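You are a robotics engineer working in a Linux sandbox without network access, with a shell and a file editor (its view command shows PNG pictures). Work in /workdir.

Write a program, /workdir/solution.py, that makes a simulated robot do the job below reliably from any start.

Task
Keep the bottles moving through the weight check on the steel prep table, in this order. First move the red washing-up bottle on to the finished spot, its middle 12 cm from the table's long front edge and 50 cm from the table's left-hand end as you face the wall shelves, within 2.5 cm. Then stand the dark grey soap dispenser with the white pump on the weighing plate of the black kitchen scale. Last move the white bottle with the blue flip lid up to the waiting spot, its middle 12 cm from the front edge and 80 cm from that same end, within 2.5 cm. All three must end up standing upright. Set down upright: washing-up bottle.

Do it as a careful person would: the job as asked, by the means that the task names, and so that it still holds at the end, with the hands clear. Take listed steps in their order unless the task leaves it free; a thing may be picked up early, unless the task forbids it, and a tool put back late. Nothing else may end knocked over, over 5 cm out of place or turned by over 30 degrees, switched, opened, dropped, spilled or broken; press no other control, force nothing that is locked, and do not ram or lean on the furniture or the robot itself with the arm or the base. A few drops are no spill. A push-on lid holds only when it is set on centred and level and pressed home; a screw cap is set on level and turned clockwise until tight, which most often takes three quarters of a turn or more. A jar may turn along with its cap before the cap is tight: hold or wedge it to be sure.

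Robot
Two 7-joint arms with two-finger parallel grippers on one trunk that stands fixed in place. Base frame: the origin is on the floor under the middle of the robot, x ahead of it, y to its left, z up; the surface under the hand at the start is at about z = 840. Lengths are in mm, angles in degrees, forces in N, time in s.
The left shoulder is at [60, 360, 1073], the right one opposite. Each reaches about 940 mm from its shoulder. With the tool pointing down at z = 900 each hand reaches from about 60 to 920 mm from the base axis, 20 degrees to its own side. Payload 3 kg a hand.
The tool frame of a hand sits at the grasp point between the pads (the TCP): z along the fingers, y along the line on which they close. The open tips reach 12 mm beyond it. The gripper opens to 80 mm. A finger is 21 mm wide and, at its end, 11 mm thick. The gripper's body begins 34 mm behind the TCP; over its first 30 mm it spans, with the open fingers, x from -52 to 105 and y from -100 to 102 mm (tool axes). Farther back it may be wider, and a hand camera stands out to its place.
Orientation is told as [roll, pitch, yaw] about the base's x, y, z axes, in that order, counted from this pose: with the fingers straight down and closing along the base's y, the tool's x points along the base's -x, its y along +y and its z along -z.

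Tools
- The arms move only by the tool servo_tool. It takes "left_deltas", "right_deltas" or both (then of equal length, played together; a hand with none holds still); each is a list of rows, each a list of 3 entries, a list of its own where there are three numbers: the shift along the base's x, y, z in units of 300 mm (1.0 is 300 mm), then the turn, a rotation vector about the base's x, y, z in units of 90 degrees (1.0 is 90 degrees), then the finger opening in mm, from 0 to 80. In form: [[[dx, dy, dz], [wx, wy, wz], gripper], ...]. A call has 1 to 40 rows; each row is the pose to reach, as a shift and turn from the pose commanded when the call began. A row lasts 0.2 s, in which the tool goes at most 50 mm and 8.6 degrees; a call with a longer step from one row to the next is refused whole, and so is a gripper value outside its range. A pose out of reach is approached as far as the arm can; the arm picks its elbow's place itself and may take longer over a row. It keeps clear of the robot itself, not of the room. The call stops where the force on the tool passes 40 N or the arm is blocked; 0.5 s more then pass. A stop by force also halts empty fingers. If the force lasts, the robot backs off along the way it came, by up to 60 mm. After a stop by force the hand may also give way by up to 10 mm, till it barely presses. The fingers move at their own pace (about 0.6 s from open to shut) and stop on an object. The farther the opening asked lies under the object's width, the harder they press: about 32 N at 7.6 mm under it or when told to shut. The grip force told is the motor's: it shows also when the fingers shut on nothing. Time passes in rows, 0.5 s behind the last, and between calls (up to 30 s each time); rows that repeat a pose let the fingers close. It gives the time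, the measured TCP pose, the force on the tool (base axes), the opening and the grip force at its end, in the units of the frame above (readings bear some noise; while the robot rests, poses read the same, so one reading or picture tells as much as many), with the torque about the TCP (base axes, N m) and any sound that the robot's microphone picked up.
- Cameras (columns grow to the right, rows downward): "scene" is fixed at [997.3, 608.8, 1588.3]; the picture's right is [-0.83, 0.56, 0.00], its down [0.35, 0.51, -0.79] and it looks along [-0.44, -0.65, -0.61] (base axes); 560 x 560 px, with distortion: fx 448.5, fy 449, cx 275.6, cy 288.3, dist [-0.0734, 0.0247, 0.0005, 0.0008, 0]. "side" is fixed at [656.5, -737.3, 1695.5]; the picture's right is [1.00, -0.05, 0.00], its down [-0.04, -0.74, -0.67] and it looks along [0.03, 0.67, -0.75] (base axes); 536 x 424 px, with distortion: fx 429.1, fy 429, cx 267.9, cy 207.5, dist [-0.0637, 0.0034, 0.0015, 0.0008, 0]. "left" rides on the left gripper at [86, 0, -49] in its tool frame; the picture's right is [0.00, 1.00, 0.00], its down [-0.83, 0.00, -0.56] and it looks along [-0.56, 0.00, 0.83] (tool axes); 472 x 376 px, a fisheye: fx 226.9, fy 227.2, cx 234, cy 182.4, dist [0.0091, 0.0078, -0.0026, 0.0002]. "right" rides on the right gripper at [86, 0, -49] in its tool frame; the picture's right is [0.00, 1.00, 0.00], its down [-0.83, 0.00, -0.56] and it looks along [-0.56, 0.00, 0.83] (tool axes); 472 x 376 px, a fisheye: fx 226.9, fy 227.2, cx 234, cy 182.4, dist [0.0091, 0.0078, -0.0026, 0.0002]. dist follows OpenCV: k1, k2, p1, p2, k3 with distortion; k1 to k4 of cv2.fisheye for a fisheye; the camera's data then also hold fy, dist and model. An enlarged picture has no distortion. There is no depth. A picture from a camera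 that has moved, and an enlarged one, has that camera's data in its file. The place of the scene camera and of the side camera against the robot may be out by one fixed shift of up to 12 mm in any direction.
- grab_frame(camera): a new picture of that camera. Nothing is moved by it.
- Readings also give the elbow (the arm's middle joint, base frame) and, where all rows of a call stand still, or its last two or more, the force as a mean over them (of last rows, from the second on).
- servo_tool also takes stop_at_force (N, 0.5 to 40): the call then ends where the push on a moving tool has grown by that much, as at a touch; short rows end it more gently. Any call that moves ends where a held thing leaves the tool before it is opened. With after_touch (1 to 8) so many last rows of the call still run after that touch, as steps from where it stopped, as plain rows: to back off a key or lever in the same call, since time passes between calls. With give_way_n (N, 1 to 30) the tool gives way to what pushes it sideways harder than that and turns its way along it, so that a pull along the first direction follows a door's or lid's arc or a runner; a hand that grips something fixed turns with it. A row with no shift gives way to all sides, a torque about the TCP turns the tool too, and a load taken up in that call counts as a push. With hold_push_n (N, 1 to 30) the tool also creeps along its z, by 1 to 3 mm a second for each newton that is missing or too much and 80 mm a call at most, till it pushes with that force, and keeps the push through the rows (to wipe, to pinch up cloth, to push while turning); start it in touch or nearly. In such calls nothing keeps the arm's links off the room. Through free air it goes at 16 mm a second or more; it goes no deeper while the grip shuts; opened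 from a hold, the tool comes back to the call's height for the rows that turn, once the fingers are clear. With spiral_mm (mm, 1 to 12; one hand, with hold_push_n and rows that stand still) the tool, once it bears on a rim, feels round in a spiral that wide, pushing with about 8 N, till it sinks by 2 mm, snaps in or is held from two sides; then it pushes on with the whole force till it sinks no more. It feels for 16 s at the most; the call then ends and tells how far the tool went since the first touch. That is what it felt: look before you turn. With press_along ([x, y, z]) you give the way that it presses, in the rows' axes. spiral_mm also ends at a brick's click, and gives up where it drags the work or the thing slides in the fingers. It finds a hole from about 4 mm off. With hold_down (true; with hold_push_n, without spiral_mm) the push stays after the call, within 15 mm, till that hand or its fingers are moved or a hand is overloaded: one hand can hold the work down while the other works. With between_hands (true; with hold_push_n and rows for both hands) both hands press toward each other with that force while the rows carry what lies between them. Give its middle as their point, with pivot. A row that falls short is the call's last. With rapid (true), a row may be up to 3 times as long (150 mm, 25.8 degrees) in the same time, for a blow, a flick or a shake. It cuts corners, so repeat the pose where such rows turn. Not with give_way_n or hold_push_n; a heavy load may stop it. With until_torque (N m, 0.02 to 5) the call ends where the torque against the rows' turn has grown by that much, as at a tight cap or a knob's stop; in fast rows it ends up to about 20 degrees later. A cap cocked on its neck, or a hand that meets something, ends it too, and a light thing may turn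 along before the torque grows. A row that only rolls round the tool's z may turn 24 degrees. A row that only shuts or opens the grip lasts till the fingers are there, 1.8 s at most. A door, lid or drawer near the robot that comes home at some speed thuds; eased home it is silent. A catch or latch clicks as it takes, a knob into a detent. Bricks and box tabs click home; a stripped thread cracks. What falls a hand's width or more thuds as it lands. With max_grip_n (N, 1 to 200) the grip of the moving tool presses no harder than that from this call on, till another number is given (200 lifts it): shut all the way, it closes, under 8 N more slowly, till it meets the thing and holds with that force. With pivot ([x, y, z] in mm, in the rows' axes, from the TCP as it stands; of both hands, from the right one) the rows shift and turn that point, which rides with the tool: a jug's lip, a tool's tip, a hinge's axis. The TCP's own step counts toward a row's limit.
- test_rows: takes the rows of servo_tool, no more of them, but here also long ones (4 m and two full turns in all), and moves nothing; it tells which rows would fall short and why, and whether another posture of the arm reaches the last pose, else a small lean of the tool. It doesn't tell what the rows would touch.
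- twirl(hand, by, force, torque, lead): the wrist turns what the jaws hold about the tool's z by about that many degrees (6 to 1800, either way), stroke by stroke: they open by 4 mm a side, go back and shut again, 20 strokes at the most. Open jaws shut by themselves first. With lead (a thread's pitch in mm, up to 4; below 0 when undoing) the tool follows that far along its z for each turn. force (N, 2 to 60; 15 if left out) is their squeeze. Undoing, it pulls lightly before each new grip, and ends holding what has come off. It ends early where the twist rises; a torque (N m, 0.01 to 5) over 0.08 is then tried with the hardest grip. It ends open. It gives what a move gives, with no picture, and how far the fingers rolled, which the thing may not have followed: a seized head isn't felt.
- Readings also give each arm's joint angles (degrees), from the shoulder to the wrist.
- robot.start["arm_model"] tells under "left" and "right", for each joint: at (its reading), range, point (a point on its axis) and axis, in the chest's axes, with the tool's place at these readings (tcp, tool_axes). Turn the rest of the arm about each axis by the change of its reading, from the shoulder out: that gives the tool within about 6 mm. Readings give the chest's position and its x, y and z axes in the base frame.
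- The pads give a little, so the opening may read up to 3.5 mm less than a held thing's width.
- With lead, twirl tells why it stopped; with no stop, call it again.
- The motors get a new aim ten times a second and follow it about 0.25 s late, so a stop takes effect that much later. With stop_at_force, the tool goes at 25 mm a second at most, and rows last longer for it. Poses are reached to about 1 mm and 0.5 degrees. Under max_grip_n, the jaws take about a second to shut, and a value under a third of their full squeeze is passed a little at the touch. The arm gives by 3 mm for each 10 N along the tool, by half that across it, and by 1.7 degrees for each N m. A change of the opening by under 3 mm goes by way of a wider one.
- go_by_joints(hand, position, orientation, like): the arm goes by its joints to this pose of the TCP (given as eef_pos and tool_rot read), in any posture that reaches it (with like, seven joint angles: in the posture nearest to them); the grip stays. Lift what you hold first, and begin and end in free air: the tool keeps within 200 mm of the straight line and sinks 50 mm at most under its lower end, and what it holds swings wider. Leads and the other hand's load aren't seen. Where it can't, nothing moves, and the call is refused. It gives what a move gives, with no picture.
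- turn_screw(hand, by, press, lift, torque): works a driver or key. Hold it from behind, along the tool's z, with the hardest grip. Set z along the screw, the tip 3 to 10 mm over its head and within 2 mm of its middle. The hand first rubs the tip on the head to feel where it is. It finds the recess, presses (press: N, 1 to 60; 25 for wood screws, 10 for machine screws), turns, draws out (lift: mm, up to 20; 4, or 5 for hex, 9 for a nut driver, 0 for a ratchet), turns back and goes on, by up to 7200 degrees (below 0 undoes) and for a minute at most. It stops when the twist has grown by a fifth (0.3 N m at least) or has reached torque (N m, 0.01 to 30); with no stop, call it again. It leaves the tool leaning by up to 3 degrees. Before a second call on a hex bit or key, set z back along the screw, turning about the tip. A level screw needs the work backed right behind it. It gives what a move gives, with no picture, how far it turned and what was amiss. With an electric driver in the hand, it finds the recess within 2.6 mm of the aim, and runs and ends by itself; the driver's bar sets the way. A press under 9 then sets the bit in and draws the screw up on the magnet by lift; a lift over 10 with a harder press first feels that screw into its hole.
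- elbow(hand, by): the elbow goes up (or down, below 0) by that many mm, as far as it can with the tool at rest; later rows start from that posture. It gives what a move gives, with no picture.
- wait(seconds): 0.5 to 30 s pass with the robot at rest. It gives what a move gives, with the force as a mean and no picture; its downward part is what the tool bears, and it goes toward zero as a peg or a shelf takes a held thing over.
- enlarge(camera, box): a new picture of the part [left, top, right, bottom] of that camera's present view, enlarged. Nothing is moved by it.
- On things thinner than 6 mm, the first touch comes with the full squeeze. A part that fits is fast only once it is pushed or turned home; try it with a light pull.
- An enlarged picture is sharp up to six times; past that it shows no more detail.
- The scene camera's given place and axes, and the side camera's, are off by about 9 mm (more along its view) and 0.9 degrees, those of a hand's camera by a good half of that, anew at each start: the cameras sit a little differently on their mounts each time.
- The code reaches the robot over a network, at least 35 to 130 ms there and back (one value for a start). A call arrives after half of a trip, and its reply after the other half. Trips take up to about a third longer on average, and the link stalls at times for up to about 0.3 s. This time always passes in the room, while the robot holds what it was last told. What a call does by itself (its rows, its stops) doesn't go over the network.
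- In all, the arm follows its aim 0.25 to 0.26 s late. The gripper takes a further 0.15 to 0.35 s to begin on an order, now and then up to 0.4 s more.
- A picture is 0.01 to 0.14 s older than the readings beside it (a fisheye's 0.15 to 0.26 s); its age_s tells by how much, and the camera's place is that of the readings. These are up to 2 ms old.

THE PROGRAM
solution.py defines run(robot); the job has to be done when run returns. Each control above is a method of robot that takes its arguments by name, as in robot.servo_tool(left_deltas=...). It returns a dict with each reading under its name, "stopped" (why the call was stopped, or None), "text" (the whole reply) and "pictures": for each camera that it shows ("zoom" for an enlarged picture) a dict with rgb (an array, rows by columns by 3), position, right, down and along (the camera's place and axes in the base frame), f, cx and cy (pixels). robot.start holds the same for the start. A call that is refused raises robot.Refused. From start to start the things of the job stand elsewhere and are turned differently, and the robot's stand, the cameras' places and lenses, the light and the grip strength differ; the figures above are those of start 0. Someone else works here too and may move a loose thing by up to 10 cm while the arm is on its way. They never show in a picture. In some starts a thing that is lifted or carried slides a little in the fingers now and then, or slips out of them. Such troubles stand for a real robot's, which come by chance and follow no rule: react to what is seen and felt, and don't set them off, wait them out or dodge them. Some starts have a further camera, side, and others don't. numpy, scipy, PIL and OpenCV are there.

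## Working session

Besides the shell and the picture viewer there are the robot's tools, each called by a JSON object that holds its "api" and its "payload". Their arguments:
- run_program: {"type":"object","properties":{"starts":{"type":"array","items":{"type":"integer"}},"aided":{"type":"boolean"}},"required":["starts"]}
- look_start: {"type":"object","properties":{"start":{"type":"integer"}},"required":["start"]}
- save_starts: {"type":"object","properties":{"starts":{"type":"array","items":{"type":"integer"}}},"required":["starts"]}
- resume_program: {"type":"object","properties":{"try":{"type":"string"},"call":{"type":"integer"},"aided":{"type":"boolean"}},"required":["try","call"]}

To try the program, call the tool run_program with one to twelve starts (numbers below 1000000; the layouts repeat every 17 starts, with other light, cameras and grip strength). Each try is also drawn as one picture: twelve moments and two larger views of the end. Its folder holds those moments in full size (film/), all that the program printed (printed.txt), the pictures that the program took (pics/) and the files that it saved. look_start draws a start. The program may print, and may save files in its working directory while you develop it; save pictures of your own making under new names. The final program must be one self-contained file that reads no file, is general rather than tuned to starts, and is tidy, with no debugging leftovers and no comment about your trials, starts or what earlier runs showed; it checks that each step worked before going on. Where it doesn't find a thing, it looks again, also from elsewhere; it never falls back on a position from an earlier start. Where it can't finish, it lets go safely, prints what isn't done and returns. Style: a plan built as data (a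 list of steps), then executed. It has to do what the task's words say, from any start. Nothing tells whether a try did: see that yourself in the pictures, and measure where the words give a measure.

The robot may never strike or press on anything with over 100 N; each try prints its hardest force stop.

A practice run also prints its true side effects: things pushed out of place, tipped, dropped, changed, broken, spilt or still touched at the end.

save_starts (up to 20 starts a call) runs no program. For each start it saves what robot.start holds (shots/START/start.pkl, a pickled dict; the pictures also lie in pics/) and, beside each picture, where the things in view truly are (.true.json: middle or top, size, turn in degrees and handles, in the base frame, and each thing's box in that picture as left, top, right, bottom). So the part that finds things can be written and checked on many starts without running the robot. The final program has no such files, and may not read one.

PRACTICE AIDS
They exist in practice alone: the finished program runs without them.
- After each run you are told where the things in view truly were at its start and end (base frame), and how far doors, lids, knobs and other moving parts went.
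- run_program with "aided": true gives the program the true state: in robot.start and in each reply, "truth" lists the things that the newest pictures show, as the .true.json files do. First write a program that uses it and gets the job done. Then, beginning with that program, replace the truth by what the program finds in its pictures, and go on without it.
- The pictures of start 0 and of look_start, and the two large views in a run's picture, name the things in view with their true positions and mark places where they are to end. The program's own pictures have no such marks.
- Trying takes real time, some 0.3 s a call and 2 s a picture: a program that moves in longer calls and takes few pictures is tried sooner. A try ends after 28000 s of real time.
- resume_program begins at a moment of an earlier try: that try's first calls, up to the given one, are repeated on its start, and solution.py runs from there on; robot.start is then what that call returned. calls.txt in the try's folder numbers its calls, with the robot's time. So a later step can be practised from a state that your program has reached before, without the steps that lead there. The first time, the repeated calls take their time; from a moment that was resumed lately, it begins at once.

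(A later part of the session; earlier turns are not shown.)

{"api": "run_program", "payload": {"starts": [101,102,103,104,105,106,107,108,109,110,111,112]}}

```text
start 101: the program ran to its end; ended at 327 s after 146 calls; force stops 0; side effects: none; picture: runs/031_start101/film.png
truly, at the start (base frame, mm): washing-up liquid middle [718.0, -50.0, 952.0], turned 0.0 degrees; front of the prep table top [640.0, -130.0, 840.0], turned 0.0 degrees; grey soap dispenser middle [639.0, 61.0, 912.0], turned -78.0 degrees; kitchen scale pan top [918.0, -140.0, 858.0], turned -90.0 degrees; cream cleaner middle [692.0, -312.0, 943.0], turned 0.0 degrees; cream cleaner flip lid middle [692.0, -312.0, 1050.0], turned to -0.0 degrees (shut 0.0, open 150.0); soap pump middle [633.0, 63.0, 1006.0], slid to -0.0 (shut 0.0, open 13.0); scrubbing brush middle [849.0, 97.0, 882.0], turned 80.0 degrees; sink plug middle [830.0, 290.0, 858.0], turned 0.0 degrees; sponge middle [910.0, 230.0, 856.0]; kitchen scale tare button middle [814.0, -195.0, 859.0], slid to -0.0 (shut 0.0, open 2.0); tomato middle [870.0, -470.0, 869.0], turned 80.0 degrees
truly, at the end (base frame, mm): washing-up liquid middle [627.0, 241.0, 952.0], turned 0.0 degrees; front of the prep table top [640.0, -130.0, 840.0], turned 0.0 degrees; grey soap dispenser middle [912.0, -138.0, 930.0], turned -138.0 degrees; kitchen scale pan top [918.0, -140.0, 858.0], turned -90.0 degrees; cream cleaner middle [625.0, -59.0, 943.0], turned -2.0 degrees
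truly, parts that move: cream cleaner flip lid turns from 0 (shut) to 150 (open) degrees: -0 at the start, -0 to -0 on the way, -0 at the end; soap pump slides from 0 (shut) to 13 (open) mm: -0 at the start, -0 to -0 on the way, -0 at the end; kitchen scale tare button slides from 0 (shut) to 2 (open) mm: -0 at the start, -0 to -0 on the way, -0 at the end; spray bottle trigger turns from 0 (shut) to 20 (open) degrees: -0 at the start, -0 to -0 on the way, -0 at the end
Done: the red washing-up bottle stands on the finished spot, 2 mm from its middle.
Done: the soap dispenser stands on the scale's weighing plate, 9 mm from its middle.
Done: the white bottle stands on the waiting spot, 3 mm from its middle.

start 102: the program ran to its end; ended at 281 s after 121 calls; force stops 0; side effects: none; picture: runs/031_start102/film.png
truly, at the start (base frame, mm): washing-up liquid middle [627.0, 286.0, 952.0], turned 0.0 degrees; front of the prep table top [640.0, -180.0, 840.0], turned 0.0 degrees; grey soap dispenser middle [687.0, -107.0, 912.0], turned 130.0 degrees; kitchen scale pan top [918.0, -190.0, 858.0], turned -90.0 degrees; cream cleaner middle [536.0, -447.0, 943.0], turned 0.0 degrees; cream cleaner flip lid middle [536.0, -447.0, 1050.0], turned to -0.0 degrees (shut 0.0, open 150.0); soap pump middle [693.0, -105.0, 1006.0], slid to -0.0 (shut 0.0, open 13.0); sink plug middle [830.0, 240.0, 858.0], turned 0.0 degrees; scrubbing brush middle [849.0, 47.0, 882.0], turned 80.0 degrees; sponge middle [910.0, 180.0, 856.0]; kitchen scale tare button middle [814.0, -245.0, 859.0], slid to -0.0 (shut 0.0, open 2.0)
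truly, at the end (base frame, mm): washing-up liquid middle [634.0, 193.0, 952.0], turned 0.0 degrees; front of the prep table top [640.0, -180.0, 840.0], turned 0.0 degrees; grey soap dispenser middle [918.0, -194.0, 930.0], turned 131.0 degrees; kitchen scale pan top [918.0, -190.0, 858.0], turned -90.0 degrees; cream cleaner middle [632.0, -109.0, 943.0], turned -3.0 degrees
truly, parts that move: cream cleaner flip lid turns from 0 (shut) to 150 (open) degrees: -0 at the start, -0 to 0.4 on the way, -0 at the end; soap pump slides from 0 (shut) to 13 (open) mm: -0 at the start, -0 to -0 on the way, -0 at the end; kitchen scale tare button slides from 0 (shut) to 2 (open) mm: -0 at the start, -0 to -0 on the way, -0 at the end; spray bottle trigger turns from 0 (shut) to 20 (open) degrees: -0 at the start, -0 to -0 on the way, -0 at the end
Done: the red washing-up bottle stands on the finished spot, 6 mm from its middle.
Done: the soap dispenser stands on the scale's weighing plate, 2 mm from its middle.
Done: the white bottle stands on the waiting spot, 3 mm from its middle.

start 103: the program ran to its end; ended at 301 s after 119 calls; force stops 0; side effects: none; picture: runs/031_start103/film.png
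truly, at the start (base frame, mm): washing-up liquid middle [548.0, -68.0, 952.0], turned 0.0 degrees; front of the prep table top [640.0, -130.0, 840.0], turned 0.0 degrees; grey soap dispenser middle [613.0, -150.0, 912.0], turned -169.0 degrees; kitchen scale pan top [918.0, -140.0, 858.0], turned -90.0 degrees; cream cleaner middle [698.0, -400.0, 943.0], turned 0.0 degrees; cream cleaner flip lid middle [698.0, -400.0, 1050.0], turned to -0.0 degrees (shut 0.0, open 150.0); soap pump middle [615.0, -144.0, 1006.0], slid to -0.0 (shut 0.0, open 13.0); scrubbing brush middle [849.0, 97.0, 882.0], turned 80.0 degrees; sink plug middle [830.0, 290.0, 858.0], turned 0.0 degrees
truly, at the end (base frame, mm): washing-up liquid middle [629.0, 237.0, 952.0], turned 0.0 degrees; front of the prep table top [640.0, -130.0, 840.0], turned 0.0 degrees; grey soap dispenser middle [922.0, -140.0, 930.0], turned 176.0 degrees; kitchen scale pan top [918.0, -140.0, 858.0], turned -90.0 degrees; cream cleaner middle [632.0, -64.0, 943.0], turned 1.0 degrees
truly, parts that move: cream cleaner flip lid turns from 0 (shut) to 150 (open) degrees: -0 at the start, -0 to 0.2 on the way, -0 at the end; soap pump slides from 0 (shut) to 13 (open) mm: -0 at the start, -0 to -0 on the way, -0 at the end; kitchen scale tare button slides from 0 (shut) to 2 (open) mm: -0 at the start, -0 to -0 on the way, -0 at the end; spray bottle trigger turns from 0 (shut) to 20 (open) degrees: -0 at the start, -0 to -0 on the way, -0 at the end
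Done: the red washing-up bottle stands on the finished spot, 5 mm from its middle.
Done: the soap dispenser stands on the scale's weighing plate, 1 mm from its middle.
Done: the white bottle stands on the waiting spot, 3 mm from its middle.

start 104: the program ran to its end; ended at 253 s after 117 calls; force stops 0; side effects: none; picture: runs/031_start104/film.png
truly, at the start (base frame, mm): washing-up liquid middle [763.0, 278.0, 952.0], turned 0.0 degrees; front of the prep table top [690.0, -130.0, 840.0], turned 0.0 degrees; grey soap dispenser middle [752.0, -67.0, 912.0], turned 91.0 degrees; kitchen scale pan top [968.0, -140.0, 858.0], turned -90.0 degrees; cream cleaner middle [669.0, -363.0, 943.0], turned 0.0 degrees; cream cleaner flip lid middle [669.0, -363.0, 1050.0], turned to -0.0 degrees (shut 0.0, open 150.0); soap pump middle [758.0, -70.0, 1006.0], slid to -0.0 (shut 0.0, open 13.0); sink plug middle [880.0, 290.0, 858.0], turned 0.0 degrees; scrubbing brush middle [899.0, 97.0, 882.0], turned 80.0 degrees; sponge middle [960.0, 230.0, 856.0]
truly, at the end (base frame, mm): washing-up liquid middle [677.0, 237.0, 952.0], turned 0.0 degrees; front of the prep table top [690.0, -130.0, 840.0], turned 0.0 degrees; grey soap dispenser middle [942.0, -142.0, 930.0], turned 90.0 degrees; kitchen scale pan top [968.0, -140.0, 858.0], turned -90.0 degrees; cream cleaner middle [678.0, -66.0, 943.0], turned 0.0 degrees
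truly, parts that move: cream cleaner flip lid turns from 0 (shut) to 150 (open) degrees: -0 at the start, -0 to 0.5 on the way, 0 at the end; soap pump slides from 0 (shut) to 13 (open) mm: -0 at the start, -0 to -0 on the way, -0 at the end; kitchen scale tare button slides from 0 (shut) to 2 (open) mm: -0 at the start, -0 to -0 on the way, -0 at the end; spray bottle trigger turns from 0 (shut) to 20 (open) degrees: -0 at the start, -0 to -0 on the way, -0 at the end
Done: the red washing-up bottle stands on the finished spot, 2 mm from its middle.
Done: the soap dispenser stands on the scale's weighing plate, 28 mm from its middle.
Done: the white bottle stands on the waiting spot, 4 mm from its middle.

start 105: the program ran to its end; ended at 323 s after 167 calls; force stops 0; side effects: none; picture: runs/031_start105/film.png
truly, at the start (base frame, mm): washing-up liquid middle [693.0, 365.0, 952.0], turned 0.0 degrees; front of the prep table top [640.0, -80.0, 840.0], turned 0.0 degrees; grey soap dispenser middle [723.0, 44.0, 912.0], turned -109.0 degrees; kitchen scale pan top [918.0, -90.0, 858.0], turned -90.0 degrees; cream cleaner middle [731.0, -180.0, 943.0], turned 0.0 degrees; cream cleaner flip lid middle [731.0, -180.0, 1050.0], turned to -0.0 degrees (shut 0.0, open 150.0); soap pump middle [718.0, 49.0, 1006.0], slid to -0.0 (shut 0.0, open 13.0); kitchen scale tare button middle [814.0, -145.0, 859.0], slid to -0.0 (shut 0.0, open 2.0); sink plug middle [830.0, 340.0, 858.0], turned 0.0 degrees; tomato middle [870.0, -330.0, 869.0], turned 0.0 degrees; kitchen scale middle [900.0, -90.0, 849.0], turned -90.0 degrees; scrubbing brush middle [849.0, 147.0, 882.0], turned 80.0 degrees
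truly, at the end (base frame, mm): washing-up liquid middle [634.0, 287.0, 952.0], turned -2.0 degrees; front of the prep table top [640.0, -80.0, 840.0], turned 0.0 degrees; grey soap dispenser middle [903.0, -108.0, 930.0], turned -168.0 degrees; kitchen scale pan top [918.0, -90.0, 858.0], turned -90.0 degrees; cream cleaner middle [633.0, -13.0, 943.0], turned 1.0 degrees
truly, parts that move: cream cleaner flip lid turns from 0 (shut) to 150 (open) degrees: -0 at the start, -0 to 0.3 on the way, -0 at the end; soap pump slides from 0 (shut) to 13 (open) mm: -0 at the start, -0 to 0.1 on the way, -0 at the end; kitchen scale tare button slides from 0 (shut) to 2 (open) mm: -0 at the start, -0 to -0 on the way, -0 at the end; spray bottle trigger turns from 0 (shut) to 20 (open) degrees: -0 at the start, -0 to -0 on the way, -0 at the end
Done: the red washing-up bottle stands on the finished spot, 3 mm from its middle.
Done: the soap dispenser stands on the scale's weighing plate, 24 mm from its middle.
Done: the white bottle stands on the waiting spot, 1 mm from its middle.

start 106: the program ran to its end; ended at 308 s after 141 calls; force stops 0; side effects: none; picture: runs/031_start106/film.png
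truly, at the start (base frame, mm): washing-up liquid middle [672.0, -32.0, 952.0], turned 0.0 degrees; front of the prep table top [640.0, -130.0, 840.0], turned 0.0 degrees; grey soap dispenser middle [615.0, -143.0, 912.0], turned 34.0 degrees; kitchen scale pan top [918.0, -140.0, 858.0], turned -90.0 degrees; cream cleaner middle [602.0, -328.0, 943.0], turned 0.0 degrees; cream cleaner flip lid middle [602.0, -328.0, 1050.0], turned to -0.0 degrees (shut 0.0, open 150.0); soap pump middle [616.0, -150.0, 1006.0], slid to -0.0 (shut 0.0, open 13.0); kitchen scale tare button middle [814.0, -195.0, 859.0], slid to -0.0 (shut 0.0, open 2.0); tomato middle [870.0, -380.0, 869.0], turned 0.0 degrees
truly, at the end (base frame, mm): washing-up liquid middle [633.0, 237.0, 952.0], turned 0.0 degrees; front of the prep table top [640.0, -130.0, 840.0], turned 0.0 degrees; grey soap dispenser middle [919.0, -139.0, 930.0], turned 109.0 degrees; kitchen scale pan top [918.0, -140.0, 858.0], turned -90.0 degrees; cream cleaner middle [630.0, -60.0, 943.0], turned 0.0 degrees
truly, parts that move: cream cleaner flip lid turns from 0 (shut) to 150 (open) degrees: -0 at the start, -0 to 0.4 on the way, -0 at the end; soap pump slides from 0 (shut) to 13 (open) mm: -0 at the start, -0 to 0.1 on the way, -0 at the end; kitchen scale tare button slides from 0 (shut) to 2 (open) mm: -0 at the start, -0 to -0 on the way, -0 at the end; spray bottle trigger turns from 0 (shut) to 20 (open) degrees: -0 at the start, -0 to -0 on the way, -0 at the end
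Done: the red washing-up bottle stands on the finished spot, 2 mm from its middle.
Done: the soap dispenser stands on the scale's weighing plate, 2 mm from its middle.
Done: the white bottle stands on the waiting spot, 3 mm from its middle.

start 107: the program ran to its end; ended at 332 s after 150 calls; force stops 0; side effects: none; picture: runs/031_start107/film.png
truly, at the start (base frame, mm): washing-up liquid middle [658.0, -39.0, 952.0], turned 0.0 degrees; front of the prep table top [640.0, -130.0, 840.0], turned 0.0 degrees; grey soap dispenser middle [688.0, -335.0, 912.0], turned 45.0 degrees; kitchen scale pan top [918.0, -140.0, 858.0], turned -90.0 degrees; cream cleaner middle [554.0, -375.0, 943.0], turned 0.0 degrees; cream cleaner flip lid middle [554.0, -375.0, 1050.0], turned to -0.0 degrees (shut 0.0, open 150.0); soap pump middle [690.0, -341.0, 1006.0], slid to -0.0 (shut 0.0, open 13.0); scrubbing brush middle [849.0, 97.0, 882.0], turned 80.0 degrees; sink plug middle [830.0, 290.0, 858.0], turned 0.0 degrees
truly, at the end (base frame, mm): washing-up liquid middle [633.0, 242.0, 952.0], turned -1.0 degrees; front of the prep table top [640.0, -130.0, 840.0], turned 0.0 degrees; grey soap dispenser middle [917.0, -140.0, 930.0], turned 45.0 degrees; kitchen scale pan top [918.0, -140.0, 858.0], turned -90.0 degrees; cream cleaner middle [630.0, -57.0, 943.0], turned -7.0 degrees
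truly, parts that move: cream cleaner flip lid turns from 0 (shut) to 150 (open) degrees: -0 at the start, -0 to 0.3 on the way, -0 at the end; soap pump slides from 0 (shut) to 13 (open) mm: -0 at the start, -0 to -0 on the way, -0 at the end; kitchen scale tare button slides from 0 (shut) to 2 (open) mm: -0 at the start, -0 to -0 on the way, -0 at the end; spray bottle trigger turns from 0 (shut) to 20 (open) degrees: -0 at the start, -0 to -0 on the way, -0 at the end
Done: the red washing-up bottle stands on the finished spot, 2 mm from its middle.
Done: the soap dispenser stands on the scale's weighing plate, 2 mm from its middle.
Done: the white bottle stands on the waiting spot, 2 mm from its middle.

start 108: the program ran to its end; ended at 430 s after 208 calls; force stops 0; side effects: none; picture: runs/031_start108/film.png
truly, at the start (base frame, mm): washing-up liquid middle [661.0, 131.0, 952.0], turned 0.0 degrees; front of the prep table top [640.0, -130.0, 840.0], turned 0.0 degrees; grey soap dispenser middle [706.0, -400.0, 912.0], turned -37.0 degrees; kitchen scale pan top [918.0, -140.0, 858.0], turned -90.0 degrees; cream cleaner middle [541.0, -482.0, 943.0], turned 0.0 degrees; cream cleaner flip lid middle [541.0, -482.0, 1050.0], turned to -0.0 degrees (shut 0.0, open 150.0); soap pump middle [700.0, -403.0, 1006.0], slid to -0.0 (shut 0.0, open 13.0); scrubbing brush middle [849.0, 97.0, 882.0], turned 80.0 degrees; sink plug middle [830.0, 290.0, 858.0], turned 0.0 degrees; kitchen scale tare button middle [814.0, -195.0, 859.0], slid to -0.0 (shut 0.0, open 2.0); sponge middle [910.0, 230.0, 856.0]; tomato middle [870.0, -380.0, 869.0], turned 0.0 degrees
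truly, at the end (base frame, mm): washing-up liquid middle [625.0, 233.0, 952.0], turned 0.0 degrees; front of the prep table top [640.0, -130.0, 840.0], turned 0.0 degrees; grey soap dispenser middle [913.0, -145.0, 930.0], turned 95.0 degrees; kitchen scale pan top [918.0, -140.0, 858.0], turned -90.0 degrees; cream cleaner middle [627.0, -67.0, 943.0], turned 1.0 degrees
truly, parts that move: cream cleaner flip lid turns from 0 (shut) to 150 (open) degrees: -0 at the start, -0 to 0.4 on the way, -0 at the end; soap pump slides from 0 (shut) to 13 (open) mm: -0 at the start, -0 to 0.1 on the way, -0 at the end; kitchen scale tare button slides from 0 (shut) to 2 (open) mm: -0 at the start, -0 to -0 on the way, -0 at the end; spray bottle trigger turns from 0 (shut) to 20 (open) degrees: -0 at the start, -0 to -0 on the way, -0 at the end
Done: the red washing-up bottle stands on the finished spot, 5 mm from its middle.
Done: the soap dispenser stands on the scale's weighing plate, 6 mm from its middle.
Done: the white bottle stands on the waiting spot, 3 mm from its middle.

start 109: the program ran to its end; ended at 326 s after 156 calls; force stops 0; side effects: none; picture: runs/031_start109/film.png
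truly, at the start (base frame, mm): washing-up liquid middle [716.0, 70.0, 952.0], turned 0.0 degrees; front of the prep table top [640.0, -130.0, 840.0], turned 0.0 degrees; grey soap dispenser middle [638.0, -329.0, 912.0], turned -109.0 degrees; kitchen scale pan top [918.0, -140.0, 858.0], turned -90.0 degrees; cream cleaner middle [573.0, -433.0, 943.0], turned 0.0 degrees; cream cleaner flip lid middle [573.0, -433.0, 1050.0], turned to -0.0 degrees (shut 0.0, open 150.0); soap pump middle [633.0, -324.0, 1006.0], slid to -0.0 (shut 0.0, open 13.0); kitchen scale tare button middle [814.0, -195.0, 859.0], slid to -0.0 (shut 0.0, open 2.0); tomato middle [870.0, -380.0, 869.0], turned 0.0 degrees; tomato middle [870.0, -470.0, 869.0], turned 80.0 degrees; scrubbing brush middle [849.0, 97.0, 882.0], turned 80.0 degrees; sink plug middle [830.0, 290.0, 858.0], turned 0.0 degrees; lemon middle [870.0, -560.0, 872.0], turned 160.0 degrees; steel pan middle [920.0, -470.0, 890.0], turned -90.0 degrees; sponge middle [910.0, 230.0, 856.0]
truly, at the end (base frame, mm): washing-up liquid middle [630.0, 240.0, 952.0], turned 0.0 degrees; front of the prep table top [640.0, -130.0, 840.0], turned 0.0 degrees; grey soap dispenser middle [918.0, -140.0, 930.0], turned 162.0 degrees; kitchen scale pan top [918.0, -140.0, 858.0], turned -90.0 degrees; cream cleaner middle [629.0, -61.0, 943.0], turned 0.0 degrees
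truly, parts that move: cream cleaner flip lid turns from 0 (shut) to 150 (open) degrees: -0 at the start, -0 to 0.5 on the way, -0 at the end; soap pump slides from 0 (shut) to 13 (open) mm: -0 at the start, -0 to -0 on the way, -0 at the end; kitchen scale tare button slides from 0 (shut) to 2 (open) mm: -0 at the start, -0 to -0 on the way, -0 at the end; spray bottle trigger turns from 0 (shut) to 20 (open) degrees: -0 at the start, -0 to -0 on the way, -0 at the end
Done: the red washing-up bottle stands on the finished spot, 2 mm from its middle.
Done: the soap dispenser stands on the scale's weighing plate, 3 mm from its middle.
Done: the white bottle stands on the waiting spot, 1 mm from its middle.

start 110: the program ran to its end; ended at 306 s after 157 calls; force stops 0; side effects: none; picture: runs/031_start110/film.png
truly, at the start (base frame, mm): washing-up liquid middle [708.0, 102.0, 952.0], turned 0.0 degrees; front of the prep table top [640.0, -180.0, 840.0], turned 0.0 degrees; grey soap dispenser middle [716.0, -136.0, 912.0], turned -127.0 degrees; kitchen scale pan top [918.0, -190.0, 858.0], turned -90.0 degrees; cream cleaner middle [607.0, -357.0, 943.0], turned 0.0 degrees; cream cleaner flip lid middle [607.0, -357.0, 1050.0], turned to -0.0 degrees (shut 0.0, open 150.0); soap pump middle [713.0, -130.0, 1006.0], slid to -0.0 (shut 0.0, open 13.0); sink plug middle [830.0, 240.0, 858.0], turned 0.0 degrees; scrubbing brush middle [849.0, 47.0, 882.0], turned 80.0 degrees; sponge middle [910.0, 180.0, 856.0]; kitchen scale tare button middle [814.0, -245.0, 859.0], slid to -0.0 (shut 0.0, open 2.0)
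truly, at the end (base frame, mm): washing-up liquid middle [629.0, 186.0, 952.0], turned 0.0 degrees; front of the prep table top [640.0, -180.0, 840.0], turned 0.0 degrees; grey soap dispenser middle [901.0, -187.0, 930.0], turned -171.0 degrees; kitchen scale pan top [918.0, -190.0, 858.0], turned -90.0 degrees; cream cleaner middle [628.0, -111.0, 943.0], turned 0.0 degrees
truly, parts that move: cream cleaner flip lid turns from 0 (shut) to 150 (open) degrees: -0 at the start, -0 to 0.2 on the way, -0 at the end; soap pump slides from 0 (shut) to 13 (open) mm: -0 at the start, -0 to 0.3 on the way, -0 at the end; kitchen scale tare button slides from 0 (shut) to 2 (open) mm: -0 at the start, -0 to -0 on the way, -0 at the end; spray bottle trigger turns from 0 (shut) to 20 (open) degrees: -0 at the start, -0 to -0 on the way, -0 at the end
Done: the red washing-up bottle stands on the finished spot, 0 mm from its middle.
Done: the soap dispenser stands on the scale's weighing plate, 17 mm from its middle.
Done: the white bottle stands on the waiting spot, 5 mm from its middle.

start 111: the program ran to its end; ended at 329 s after 171 calls; force stops 0; side effects: none; picture: runs/031_start111/film.png
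truly, at the start (base frame, mm): washing-up liquid middle [550.0, 87.0, 952.0], turned 0.0 degrees; front of the prep table top [640.0, -130.0, 840.0], turned 0.0 degrees; grey soap dispenser middle [715.0, -186.0, 912.0], turned 56.0 degrees; kitchen scale pan top [918.0, -140.0, 858.0], turned -90.0 degrees; cream cleaner middle [562.0, -371.0, 943.0], turned 0.0 degrees; cream cleaner flip lid middle [562.0, -371.0, 1050.0], turned to -0.0 degrees (shut 0.0, open 150.0); soap pump middle [718.0, -192.0, 1006.0], slid to -0.0 (shut 0.0, open 13.0); scrubbing brush middle [849.0, 97.0, 882.0], turned 80.0 degrees; kitchen scale tare button middle [814.0, -195.0, 859.0], slid to -0.0 (shut 0.0, open 2.0); sink plug middle [830.0, 290.0, 858.0], turned 0.0 degrees; sponge middle [910.0, 230.0, 856.0]
truly, at the end (base frame, mm): washing-up liquid middle [631.0, 236.0, 952.0], turned 0.0 degrees; front of the prep table top [640.0, -130.0, 840.0], turned 0.0 degrees; grey soap dispenser middle [917.0, -139.0, 930.0], turned 60.0 degrees; kitchen scale pan top [918.0, -140.0, 858.0], turned -90.0 degrees; cream cleaner middle [630.0, -64.0, 943.0], turned 0.0 degrees
truly, parts that move: cream cleaner flip lid turns from 0 (shut) to 150 (open) degrees: -0 at the start, -0 to 0.5 on the way, -0 at the end; soap pump slides from 0 (shut) to 13 (open) mm: -0 at the start, -0 to 0.1 on the way, -0 at the end; kitchen scale tare button slides from 0 (shut) to 2 (open) mm: -0 at the start, -0 to -0 on the way, -0 at the end; spray bottle trigger turns from 0 (shut) to 20 (open) degrees: -0 at the start, -0 to -0 on the way, -0 at the end
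Done: the red washing-up bottle stands on the finished spot, 0 mm from its middle.
Done: the soap dispenser stands on the scale's weighing plate, 3 mm from its middle.
Done: the white bottle stands on the waiting spot, 2 mm from its middle.

start 112: the program ran to its end; ended at 262 s after 118 calls; force stops 0; side effects: none; picture: runs/031_start112/film.png
truly, at the start (base frame, mm): washing-up liquid middle [715.0, 119.0, 952.0], turned 0.0 degrees; front of the prep table top [640.0, -130.0, 840.0], turned 0.0 degrees; grey soap dispenser middle [565.0, -109.0, 912.0], turned 178.0 degrees; kitchen scale pan top [918.0, -140.0, 858.0], turned -90.0 degrees; cream cleaner middle [722.0, -515.0, 943.0], turned 0.0 degrees; soap pump middle [568.0, -103.0, 1006.0], slid to -0.0 (shut 0.0, open 13.0); cream cleaner flip lid middle [722.0, -515.0, 1050.0], turned to -0.0 degrees (shut 0.0, open 150.0); kitchen scale tare button middle [814.0, -195.0, 859.0], slid to -0.0 (shut 0.0, open 2.0)
truly, at the end (base frame, mm): washing-up liquid middle [628.0, 237.0, 952.0], turned 0.0 degrees; front of the prep table top [640.0, -130.0, 840.0], turned 0.0 degrees; grey soap dispenser middle [916.0, -145.0, 930.0], turned 178.0 degrees; kitchen scale pan top [918.0, -140.0, 858.0], turned -90.0 degrees; cream cleaner middle [627.0, -63.0, 943.0], turned -2.0 degrees
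truly, parts that move: soap pump slides from 0 (shut) to 13 (open) mm: -0 at the start, -0 to -0 on the way, -0 at the end; cream cleaner flip lid turns from 0 (shut) to 150 (open) degrees: -0 at the start, -0 to 0.4 on the way, -0 at the end; kitchen scale tare button slides from 0 (shut) to 2 (open) mm: -0 at the start, -0 to -0 on the way, -0 at the end; spray bottle trigger turns from 0 (shut) to 20 (open) degrees: -0 at the start, -0 to -0 on the way, -0 at the end
Done: the red washing-up bottle stands on the finished spot, 2 mm from its middle.
Done: the soap dispenser stands on the scale's weighing plate, 3 mm from its middle.
Done: the white bottle stands on the waiting spot, 2 mm from its middle.
```

{"api": "run_program", "payload": {"starts": [113,114,115,116,117,118,119,120,121,122,123,124]}}

```text
start 113: the program ran to its end; ended at 334 s after 154 calls; force stops 0; side effects: none; picture: runs/032_start113/film.png
truly, at the start (base frame, mm): washing-up liquid middle [574.0, 229.0, 952.0], turned 0.0 degrees; front of the prep table top [640.0, -80.0, 840.0], turned 0.0 degrees; grey soap dispenser middle [693.0, -75.0, 912.0], turned 152.0 degrees; kitchen scale pan top [918.0, -90.0, 858.0], turned -90.0 degrees; cream cleaner middle [559.0, -186.0, 943.0], turned 0.0 degrees; cream cleaner flip lid middle [559.0, -186.0, 1050.0], turned to -0.0 degrees (shut 0.0, open 150.0); soap pump middle [698.0, -71.0, 1006.0], slid to -0.0 (shut 0.0, open 13.0); scrubbing brush middle [849.0, 147.0, 882.0], turned 80.0 degrees; sink plug middle [830.0, 340.0, 858.0], turned 0.0 degrees
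truly, at the end (base frame, mm): washing-up liquid middle [632.0, 285.0, 952.0], turned 0.0 degrees; front of the prep table top [640.0, -80.0, 840.0], turned 0.0 degrees; grey soap dispenser middle [904.0, -90.0, 930.0], turned 167.0 degrees; kitchen scale pan top [918.0, -90.0, 858.0], turned -90.0 degrees; cream cleaner middle [629.0, -15.0, 943.0], turned -3.0 degrees
truly, parts that move: cream cleaner flip lid turns from 0 (shut) to 150 (open) degrees: -0 at the start, -0 to -0 on the way, -0 at the end; soap pump slides from 0 (shut) to 13 (open) mm: -0 at the start, -0 to -0 on the way, -0 at the end; kitchen scale tare button slides from 0 (shut) to 2 (open) mm: -0 at the start, -0 to -0 on the way, -0 at the end; spray bottle trigger turns from 0 (shut) to 20 (open) degrees: -0 at the start, -0 to -0 on the way, -0 at the end
Done: the red washing-up bottle stands on the finished spot, 3 mm from its middle.
Done: the soap dispenser stands on the scale's weighing plate, 15 mm from its middle.
Done: the white bottle stands on the waiting spot, 3 mm from its middle.

start 114: the program ran to its end; ended at 315 s after 117 calls; force stops 0; side effects: none; picture: runs/032_start114/film.png
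truly, at the start (base frame, mm): washing-up liquid middle [644.0, 100.0, 952.0], turned 0.0 degrees; front of the prep table top [690.0, -180.0, 840.0], turned 0.0 degrees; grey soap dispenser middle [672.0, -396.0, 912.0], turned -170.0 degrees; kitchen scale pan top [968.0, -190.0, 858.0], turned -90.0 degrees; cream cleaner middle [585.0, -200.0, 943.0], turned 0.0 degrees; cream cleaner flip lid middle [585.0, -200.0, 1050.0], turned to -0.0 degrees (shut 0.0, open 150.0); soap pump middle [674.0, -390.0, 1006.0], slid to -0.0 (shut 0.0, open 13.0); scrubbing brush middle [899.0, 47.0, 882.0], turned 80.0 degrees; sink plug middle [880.0, 240.0, 858.0], turned 0.0 degrees; sponge middle [960.0, 180.0, 856.0]
truly, at the end (base frame, mm): washing-up liquid middle [682.0, 185.0, 952.0], turned 0.0 degrees; front of the prep table top [690.0, -180.0, 840.0], turned 0.0 degrees; grey soap dispenser middle [951.0, -190.0, 930.0], turned -173.0 degrees; kitchen scale pan top [968.0, -190.0, 858.0], turned -90.0 degrees; cream cleaner middle [680.0, -112.0, 943.0], turned 0.0 degrees
truly, parts that move: cream cleaner flip lid turns from 0 (shut) to 150 (open) degrees: -0 at the start, -0 to 0.3 on the way, -0 at the end; soap pump slides from 0 (shut) to 13 (open) mm: -0 at the start, -0 to -0 on the way, -0 at the end; kitchen scale tare button slides from 0 (shut) to 2 (open) mm: -0 at the start, -0 to -0 on the way, -0 at the end; spray bottle trigger turns from 0 (shut) to 20 (open) degrees: -0 at the start, -0 to -0 on the way, -0 at the end
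Done: the red washing-up bottle stands on the finished spot, 6 mm from its middle.
Done: the soap dispenser stands on the scale's weighing plate, 16 mm from its middle.
Done: the white bottle stands on the waiting spot, 3 mm from its middle.

start 115: the program ran to its end; ended at 385 s after 188 calls; force stops 0; side effects: none; picture: runs/032_start115/film.png
truly, at the start (base frame, mm): washing-up liquid middle [568.0, 40.0, 952.0], turned 0.0 degrees; front of the prep table top [640.0, -180.0, 840.0], turned 0.0 degrees; grey soap dispenser middle [589.0, -78.0, 912.0], turned 20.0 degrees; kitchen scale pan top [918.0, -190.0, 858.0], turned -90.0 degrees; cream cleaner middle [572.0, -324.0, 943.0], turned 0.0 degrees; cream cleaner flip lid middle [572.0, -324.0, 1050.0], turned to -0.0 degrees (shut 0.0, open 150.0); soap pump middle [588.0, -85.0, 1006.0], slid to -0.0 (shut 0.0, open 13.0); kitchen scale tare button middle [814.0, -245.0, 859.0], slid to -0.0 (shut 0.0, open 2.0); scrubbing brush middle [849.0, 47.0, 882.0], turned 80.0 degrees; sink plug middle [830.0, 240.0, 858.0], turned 0.0 degrees
truly, at the end (base frame, mm): washing-up liquid middle [627.0, 185.0, 952.0], turned 0.0 degrees; front of the prep table top [640.0, -180.0, 840.0], turned 0.0 degrees; grey soap dispenser middle [919.0, -194.0, 930.0], turned 94.0 degrees; kitchen scale pan top [918.0, -190.0, 858.0], turned -90.0 degrees; cream cleaner middle [627.0, -113.0, 943.0], turned 2.0 degrees
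truly, parts that move: cream cleaner flip lid turns from 0 (shut) to 150 (open) degrees: -0 at the start, -0 to -0 on the way, -0 at the end; soap pump slides from 0 (shut) to 13 (open) mm: -0 at the start, -0 to -0 on the way, -0 at the end; kitchen scale tare button slides from 0 (shut) to 2 (open) mm: -0 at the start, -0 to -0 on the way, -0 at the end; spray bottle trigger turns from 0 (shut) to 20 (open) degrees: -0 at the start, -0 to -0 on the way, -0 at the end
Done: the red washing-up bottle stands on the finished spot, 4 mm from its middle.
Done: the soap dispenser stands on the scale's weighing plate, 3 mm from its middle.
Done: the white bottle stands on the waiting spot, 2 mm from its middle.

start 116: the program ran to its end; ended at 327 s after 155 calls; force stops 0; side effects: none; picture: runs/032_start116/film.png
truly, at the start (base frame, mm): washing-up liquid middle [576.0, 179.0, 952.0], turned 0.0 degrees; front of the prep table top [640.0, -130.0, 840.0], turned 0.0 degrees; grey soap dispenser middle [567.0, -264.0, 912.0], turned -170.0 degrees; kitchen scale pan top [918.0, -140.0, 858.0], turned -90.0 degrees; cream cleaner middle [675.0, -287.0, 943.0], turned 0.0 degrees; cream cleaner flip lid middle [675.0, -287.0, 1050.0], turned to -0.0 degrees (shut 0.0, open 150.0); soap pump middle [569.0, -258.0, 1006.0], slid to -0.0 (shut 0.0, open 13.0); tomato middle [870.0, -380.0, 869.0], turned 0.0 degrees; kitchen scale tare button middle [814.0, -195.0, 859.0], slid to -0.0 (shut 0.0, open 2.0); tomato middle [870.0, -470.0, 869.0], turned 80.0 degrees; sink plug middle [830.0, 290.0, 858.0], turned 0.0 degrees; lemon middle [870.0, -560.0, 872.0], turned 160.0 degrees; steel pan middle [920.0, -470.0, 890.0], turned -90.0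 degrees; scrubbing brush middle [849.0, 97.0, 882.0], turned 80.0 degrees; tomato middle [960.0, -390.0, 870.0], turned 40.0 degrees
truly, at the end (base frame, mm): washing-up liquid middle [629.0, 238.0, 952.0], turned 0.0 degrees; front of the prep table top [640.0, -130.0, 840.0], turned 0.0 degrees; grey soap dispenser middle [917.0, -142.0, 930.0], turned 175.0 degrees; kitchen scale pan top [918.0, -140.0, 858.0], turned -90.0 degrees; cream cleaner middle [629.0, -61.0, 943.0], turned -4.0 degrees
truly, parts that move: cream cleaner flip lid turns from 0 (shut) to 150 (open) degrees: -0 at the start, -0 to 0.4 on the way, -0 at the end; soap pump slides from 0 (shut) to 13 (open) mm: -0 at the start, -0 to -0 on the way, -0 at the end; kitchen scale tare button slides from 0 (shut) to 2 (open) mm: -0 at the start, -0 to -0 on the way, -0 at the end; spray bottle trigger turns from 0 (shut) to 20 (open) degrees: -0 at the start, -0 to -0 on the way, -0 at the end
Done: the red washing-up bottle stands on the finished spot, 1 mm from its middle.
Done: the soap dispenser stands on the scale's weighing plate, 3 mm from its middle.
Done: the white bottle stands on the waiting spot, 0 mm from its middle.

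start 117: the program ran to its end; ended at 305 s after 137 calls; force stops 0; side effects: none; picture: runs/032_start117/film.png
truly, at the start (base frame, mm): washing-up liquid middle [611.0, 82.0, 952.0], turned 0.0 degrees; front of the prep table top [690.0, -180.0, 840.0], turned 0.0 degrees; grey soap dispenser middle [632.0, -305.0, 912.0], turned 25.0 degrees; kitchen scale pan top [968.0, -190.0, 858.0], turned -90.0 degrees; cream cleaner middle [805.0, -320.0, 943.0], turned 0.0 degrees; soap pump middle [632.0, -312.0, 1006.0], slid to -0.0 (shut 0.0, open 13.0); cream cleaner flip lid middle [805.0, -320.0, 1050.0], turned to -0.0 degrees (shut 0.0, open 150.0)
truly, at the end (base frame, mm): washing-up liquid middle [679.0, 190.0, 952.0], turned 0.0 degrees; front of the prep table top [690.0, -180.0, 840.0], turned 0.0 degrees; grey soap dispenser middle [944.0, -201.0, 930.0], turned 100.0 degrees; kitchen scale pan top [968.0, -190.0, 858.0], turned -90.0 degrees; cream cleaner middle [675.0, -109.0, 943.0], turned 2.0 degrees
truly, parts that move: soap pump slides from 0 (shut) to 13 (open) mm: -0 at the start, -0 to -0 on the way, -0 at the end; cream cleaner flip lid turns from 0 (shut) to 150 (open) degrees: -0 at the start, -0 to 0.2 on the way, -0 at the end; kitchen scale tare button slides from 0 (shut) to 2 (open) mm: -0 at the start, -0 to -0 on the way, -0 at the end; spray bottle trigger turns from 0 (shut) to 20 (open) degrees: -0 at the start, -0 to -0 on the way, -0 at the end
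Done: the red washing-up bottle stands on the finished spot, 1 mm from its middle.
Done: the soap dispenser stands on the scale's weighing plate, 26 mm from its middle.
Done: the white bottle stands on the waiting spot, 3 mm from its middle.

start 118: the program ran to its end; ended at 332 s after 143 calls; force stops 0; side effects: none; picture: runs/032_start118/film.png
truly, at the start (base frame, mm): washing-up liquid middle [718.0, -50.0, 952.0], turned 0.0 degrees; front of the prep table top [640.0, -130.0, 840.0], turned 0.0 degrees; grey soap dispenser middle [639.0, 61.0, 912.0], turned -78.0 degrees; kitchen scale pan top [918.0, -140.0, 858.0], turned -90.0 degrees; cream cleaner middle [692.0, -312.0, 943.0], turned 0.0 degrees; cream cleaner flip lid middle [692.0, -312.0, 1050.0], turned to -0.0 degrees (shut 0.0, open 150.0); soap pump middle [633.0, 63.0, 1006.0], slid to -0.0 (shut 0.0, open 13.0); kitchen scale tare button middle [814.0, -195.0, 859.0], slid to -0.0 (shut 0.0, open 2.0); sink plug middle [830.0, 290.0, 858.0], turned 0.0 degrees; tomato middle [870.0, -380.0, 869.0], turned 0.0 degrees; scrubbing brush middle [849.0, 97.0, 882.0], turned 80.0 degrees
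truly, at the end (base frame, mm): washing-up liquid middle [631.0, 239.0, 952.0], turned 0.0 degrees; front of the prep table top [640.0, -130.0, 840.0], turned 0.0 degrees; grey soap dispenser middle [918.0, -142.0, 930.0], turned 177.0 degrees; kitchen scale pan top [918.0, -140.0, 858.0], turned -90.0 degrees; cream cleaner middle [629.0, -59.0, 943.0], turned 1.0 degrees
truly, parts that move: cream cleaner flip lid turns from 0 (shut) to 150 (open) degrees: -0 at the start, -0 to 0.3 on the way, -0 at the end; soap pump slides from 0 (shut) to 13 (open) mm: -0 at the start, -0 to -0 on the way, -0 at the end; kitchen scale tare button slides from 0 (shut) to 2 (open) mm: -0 at the start, -0 to -0 on the way, -0 at the end; spray bottle trigger turns from 0 (shut) to 20 (open) degrees: -0 at the start, -0 to -0 on the way, -0 at the end
Done: the red washing-up bottle stands on the finished spot, 2 mm from its middle.
Done: the soap dispenser stands on the scale's weighing plate, 2 mm from its middle.
Done: the white bottle stands on the waiting spot, 0 mm from its middle.

start 119: the program ran to its end; ended at 257 s after 118 calls; force stops 0; side effects: none; picture: runs/032_start119/film.png
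truly, at the start (base frame, mm): washing-up liquid middle [627.0, 286.0, 952.0], turned 0.0 degrees; front of the prep table top [640.0, -180.0, 840.0], turned 0.0 degrees; grey soap dispenser middle [687.0, -107.0, 912.0], turned 130.0 degrees; kitchen scale pan top [918.0, -190.0, 858.0], turned -90.0 degrees; cream cleaner middle [536.0, -447.0, 943.0], turned 0.0 degrees; cream cleaner flip lid middle [536.0, -447.0, 1050.0], turned to -0.0 degrees (shut 0.0, open 150.0); soap pump middle [693.0, -105.0, 1006.0], slid to -0.0 (shut 0.0, open 13.0); scrubbing brush middle [849.0, 47.0, 882.0], turned 80.0 degrees; sink plug middle [830.0, 240.0, 858.0], turned 0.0 degrees; sponge middle [910.0, 180.0, 856.0]
truly, at the end (base frame, mm): washing-up liquid middle [630.0, 188.0, 952.0], turned 0.0 degrees; front of the prep table top [640.0, -180.0, 840.0], turned 0.0 degrees; grey soap dispenser middle [917.0, -193.0, 930.0], turned 131.0 degrees; kitchen scale pan top [918.0, -190.0, 858.0], turned -90.0 degrees; cream cleaner middle [629.0, -114.0, 943.0], turned 0.0 degrees
truly, parts that move: cream cleaner flip lid turns from 0 (shut) to 150 (open) degrees: -0 at the start, -0 to 0.4 on the way, -0 at the end; soap pump slides from 0 (shut) to 13 (open) mm: -0 at the start, -0 to -0 on the way, -0 at the end; kitchen scale tare button slides from 0 (shut) to 2 (open) mm: -0 at the start, -0 to -0 on the way, -0 at the end; spray bottle trigger turns from 0 (shut) to 20 (open) degrees: -0 at the start, -0 to -0 on the way, -0 at the end
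Done: the red washing-up bottle stands on the finished spot, 2 mm from its middle.
Done: the soap dispenser stands on the scale's weighing plate, 3 mm from its middle.
Done: the white bottle stands on the waiting spot, 2 mm from its middle.

start 120: the program ran to its end; ended at 331 s after 119 calls; force stops 0; side effects: none; picture: runs/032_start120/film.png
truly, at the start (base frame, mm): washing-up liquid middle [548.0, -68.0, 952.0], turned 0.0 degrees; front of the prep table top [640.0, -130.0, 840.0], turned 0.0 degrees; grey soap dispenser middle [613.0, -150.0, 912.0], turned -169.0 degrees; kitchen scale pan top [918.0, -140.0, 858.0], turned -90.0 degrees; cream cleaner middle [698.0, -400.0, 943.0], turned 0.0 degrees; cream cleaner flip lid middle [698.0, -400.0, 1050.0], turned to -0.0 degrees (shut 0.0, open 150.0); soap pump middle [615.0, -144.0, 1006.0], slid to -0.0 (shut 0.0, open 13.0); scrubbing brush middle [849.0, 97.0, 882.0], turned 80.0 degrees; sink plug middle [830.0, 290.0, 858.0], turned 0.0 degrees; sponge middle [910.0, 230.0, 856.0]; kitchen scale tare button middle [814.0, -195.0, 859.0], slid to -0.0 (shut 0.0, open 2.0)
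truly, at the end (base frame, mm): washing-up liquid middle [626.0, 240.0, 952.0], turned 0.0 degrees; front of the prep table top [640.0, -130.0, 840.0], turned 0.0 degrees; grey soap dispenser middle [911.0, -137.0, 930.0], turned -170.0 degrees; kitchen scale pan top [918.0, -140.0, 858.0], turned -90.0 degrees; cream cleaner middle [627.0, -59.0, 943.0], turned 0.0 degrees
truly, parts that move: cream cleaner flip lid turns from 0 (shut) to 150 (open) degrees: -0 at the start, -0 to 0.4 on the way, -0 at the end; soap pump slides from 0 (shut) to 13 (open) mm: -0 at the start, -0 to -0 on the way, -0 at the end; kitchen scale tare button slides from 0 (shut) to 2 (open) mm: -0 at the start, -0 to -0 on the way, -0 at the end; spray bottle trigger turns from 0 (shut) to 20 (open) degrees: -0 at the start, -0 to -0 on the way, -0 at the end
Done: the red washing-up bottle stands on the finished spot, 0 mm from its middle.
Done: the soap dispenser stands on the scale's weighing plate, 8 mm from its middle.
Done: the white bottle stands on the waiting spot, 2 mm from its middle.

start 121: the program ran to its end; ended at 257 s after 117 calls; force stops 0; side effects: none; picture: runs/032_start121/film.png
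truly, at the start (base frame, mm): washing-up liquid middle [763.0, 278.0, 952.0], turned 0.0 degrees; front of the prep table top [690.0, -130.0, 840.0], turned 0.0 degrees; grey soap dispenser middle [752.0, -67.0, 912.0], turned 91.0 degrees; kitchen scale pan top [968.0, -140.0, 858.0], turned -90.0 degrees; cream cleaner middle [669.0, -363.0, 943.0], turned 0.0 degrees; cream cleaner flip lid middle [669.0, -363.0, 1050.0], turned to -0.0 degrees (shut 0.0, open 150.0); soap pump middle [758.0, -70.0, 1006.0], slid to -0.0 (shut 0.0, open 13.0); scrubbing brush middle [899.0, 97.0, 882.0], turned 80.0 degrees; sink plug middle [880.0, 290.0, 858.0], turned 0.0 degrees
truly, at the end (base frame, mm): washing-up liquid middle [680.0, 236.0, 952.0], turned 0.0 degrees; front of the prep table top [690.0, -130.0, 840.0], turned 0.0 degrees; grey soap dispenser middle [946.0, -144.0, 930.0], turned 91.0 degrees; kitchen scale pan top [968.0, -140.0, 858.0], turned -90.0 degrees; cream cleaner middle [680.0, -63.0, 943.0], turned 3.0 degrees
truly, parts that move: cream cleaner flip lid turns from 0 (shut) to 150 (open) degrees: -0 at the start, -0 to 0.2 on the way, -0 at the end; soap pump slides from 0 (shut) to 13 (open) mm: -0 at the start, -0 to -0 on the way, -0 at the end; kitchen scale tare button slides from 0 (shut) to 2 (open) mm: -0 at the start, -0 to -0 on the way, -0 at the end; spray bottle trigger turns from 0 (shut) to 20 (open) degrees: -0 at the start, -0 to -0 on the way, -0 at the end
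Done: the red washing-up bottle stands on the finished spot, 2 mm from its middle.
Done: the soap dispenser stands on the scale's weighing plate, 22 mm from its middle.
Done: the white bottle stands on the waiting spot, 1 mm from its middle.

start 122: the program ran to its end; ended at 289 s after 134 calls; force stops 0; side effects: none; picture: runs/032_start122/film.png
truly, at the start (base frame, mm): washing-up liquid middle [693.0, 365.0, 952.0], turned 0.0 degrees; front of the prep table top [640.0, -80.0, 840.0], turned 0.0 degrees; grey soap dispenser middle [723.0, 44.0, 912.0], turned -109.0 degrees; kitchen scale pan top [918.0, -90.0, 858.0], turned -90.0 degrees; cream cleaner middle [731.0, -180.0, 943.0], turned 0.0 degrees; cream cleaner flip lid middle [731.0, -180.0, 1050.0], turned to -0.0 degrees (shut 0.0, open 150.0); soap pump middle [718.0, 49.0, 1006.0], slid to -0.0 (shut 0.0, open 13.0); kitchen scale tare button middle [814.0, -145.0, 859.0], slid to -0.0 (shut 0.0, open 2.0)
truly, at the end (base frame, mm): washing-up liquid middle [628.0, 291.0, 952.0], turned 0.0 degrees; front of the prep table top [640.0, -80.0, 840.0], turned 0.0 degrees; grey soap dispenser middle [901.0, -87.0, 930.0], turned -168.0 degrees; kitchen scale pan top [918.0, -90.0, 858.0], turned -90.0 degrees; cream cleaner middle [628.0, -7.0, 943.0], turned -2.0 degrees
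truly, parts that move: cream cleaner flip lid turns from 0 (shut) to 150 (open) degrees: -0 at the start, -0 to 0.3 on the way, -0 at the end; soap pump slides from 0 (shut) to 13 (open) mm: -0 at the start, -0 to -0 on the way, -0 at the end; kitchen scale tare button slides from 0 (shut) to 2 (open) mm: -0 at the start, -0 to -0 on the way, -0 at the end; spray bottle trigger turns from 0 (shut) to 20 (open) degrees: -0 at the start, -0 to -0 on the way, -0 at the end
Done: the red washing-up bottle stands on the finished spot, 3 mm from its middle.
Done: the soap dispenser stands on the scale's weighing plate, 19 mm from its middle.
Done: the white bottle stands on the waiting spot, 5 mm from its middle.

start 123: the program ran to its end; ended at 310 s after 137 calls; force stops 0; side effects: none; picture: runs/032_start123/film.png
truly, at the start (base frame, mm): washing-up liquid middle [672.0, -32.0, 952.0], turned 0.0 degrees; front of the prep table top [640.0, -130.0, 840.0], turned 0.0 degrees; grey soap dispenser middle [615.0, -143.0, 912.0], turned 34.0 degrees; kitchen scale pan top [918.0, -140.0, 858.0], turned -90.0 degrees; cream cleaner middle [602.0, -328.0, 943.0], turned 0.0 degrees; cream cleaner flip lid middle [602.0, -328.0, 1050.0], turned to -0.0 degrees (shut 0.0, open 150.0); soap pump middle [616.0, -150.0, 1006.0], slid to -0.0 (shut 0.0, open 13.0); scrubbing brush middle [849.0, 97.0, 882.0], turned 80.0 degrees; sink plug middle [830.0, 290.0, 858.0], turned 0.0 degrees; sponge middle [910.0, 230.0, 856.0]
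truly, at the end (base frame, mm): washing-up liquid middle [630.0, 238.0, 952.0], turned 0.0 degrees; front of the prep table top [640.0, -130.0, 840.0], turned 0.0 degrees; grey soap dispenser middle [919.0, -141.0, 930.0], turned 94.0 degrees; kitchen scale pan top [918.0, -140.0, 858.0], turned -90.0 degrees; cream cleaner middle [629.0, -60.0, 943.0], turned 0.0 degrees
truly, parts that move: cream cleaner flip lid turns from 0 (shut) to 150 (open) degrees: -0 at the start, -0 to 0.3 on the way, -0 at the end; soap pump slides from 0 (shut) to 13 (open) mm: -0 at the start, -0 to -0 on the way, -0 at the end; kitchen scale tare button slides from 0 (shut) to 2 (open) mm: -0 at the start, -0 to -0 on the way, -0 at the end; spray bottle trigger turns from 0 (shut) to 20 (open) degrees: -0 at the start, -0 to -0 on the way, -0 at the end
Done: the red washing-up bottle stands on the finished spot, 2 mm from its middle.
Done: the soap dispenser stands on the scale's weighing plate, 1 mm from its middle.
Done: the white bottle stands on the waiting spot, 1 mm from its middle.

start 124: the program ran to its end; ended at 314 s after 135 calls; force stops 0; side effects: none; picture: runs/032_start124/film.png
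truly, at the start (base frame, mm): washing-up liquid middle [658.0, -39.0, 952.0], turned 0.0 degrees; front of the prep table top [640.0, -130.0, 840.0], turned 0.0 degrees; grey soap dispenser middle [688.0, -335.0, 912.0], turned 45.0 degrees; kitchen scale pan top [918.0, -140.0, 858.0], turned -90.0 degrees; cream cleaner middle [554.0, -375.0, 943.0], turned 0.0 degrees; cream cleaner flip lid middle [554.0, -375.0, 1050.0], turned to -0.0 degrees (shut 0.0, open 150.0); soap pump middle [690.0, -341.0, 1006.0], slid to -0.0 (shut 0.0, open 13.0); kitchen scale tare button middle [814.0, -195.0, 859.0], slid to -0.0 (shut 0.0, open 2.0); scrubbing brush middle [849.0, 97.0, 882.0], turned 80.0 degrees; tomato middle [870.0, -380.0, 869.0], turned 0.0 degrees; tomato middle [870.0, -470.0, 869.0], turned 80.0 degrees
truly, at the end (base frame, mm): washing-up liquid middle [626.0, 238.0, 952.0], turned 0.0 degrees; front of the prep table top [640.0, -130.0, 840.0], turned 0.0 degrees; grey soap dispenser middle [915.0, -142.0, 930.0], turned 44.0 degrees; kitchen scale pan top [918.0, -140.0, 858.0], turned -90.0 degrees; cream cleaner middle [626.0, -60.0, 943.0], turned -2.0 degrees
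truly, parts that move: cream cleaner flip lid turns from 0 (shut) to 150 (open) degrees: -0 at the start, -0 to 0.4 on the way, -0 at the end; soap pump slides from 0 (shut) to 13 (open) mm: -0 at the start, -0 to -0 on the way, -0 at the end; kitchen scale tare button slides from 0 (shut) to 2 (open) mm: -0 at the start, -0 to -0 on the way, -0 at the end; spray bottle trigger turns from 0 (shut) to 20 (open) degrees: -0 at the start, -0 to -0 on the way, -0 at the end
Done: the red washing-up bottle stands on the finished spot, 4 mm from its middle.
Done: the soap dispenser stands on the scale's weighing plate, 4 mm from its middle.
Done: the white bottle stands on the waiting spot, 3 mm from its middle.
```

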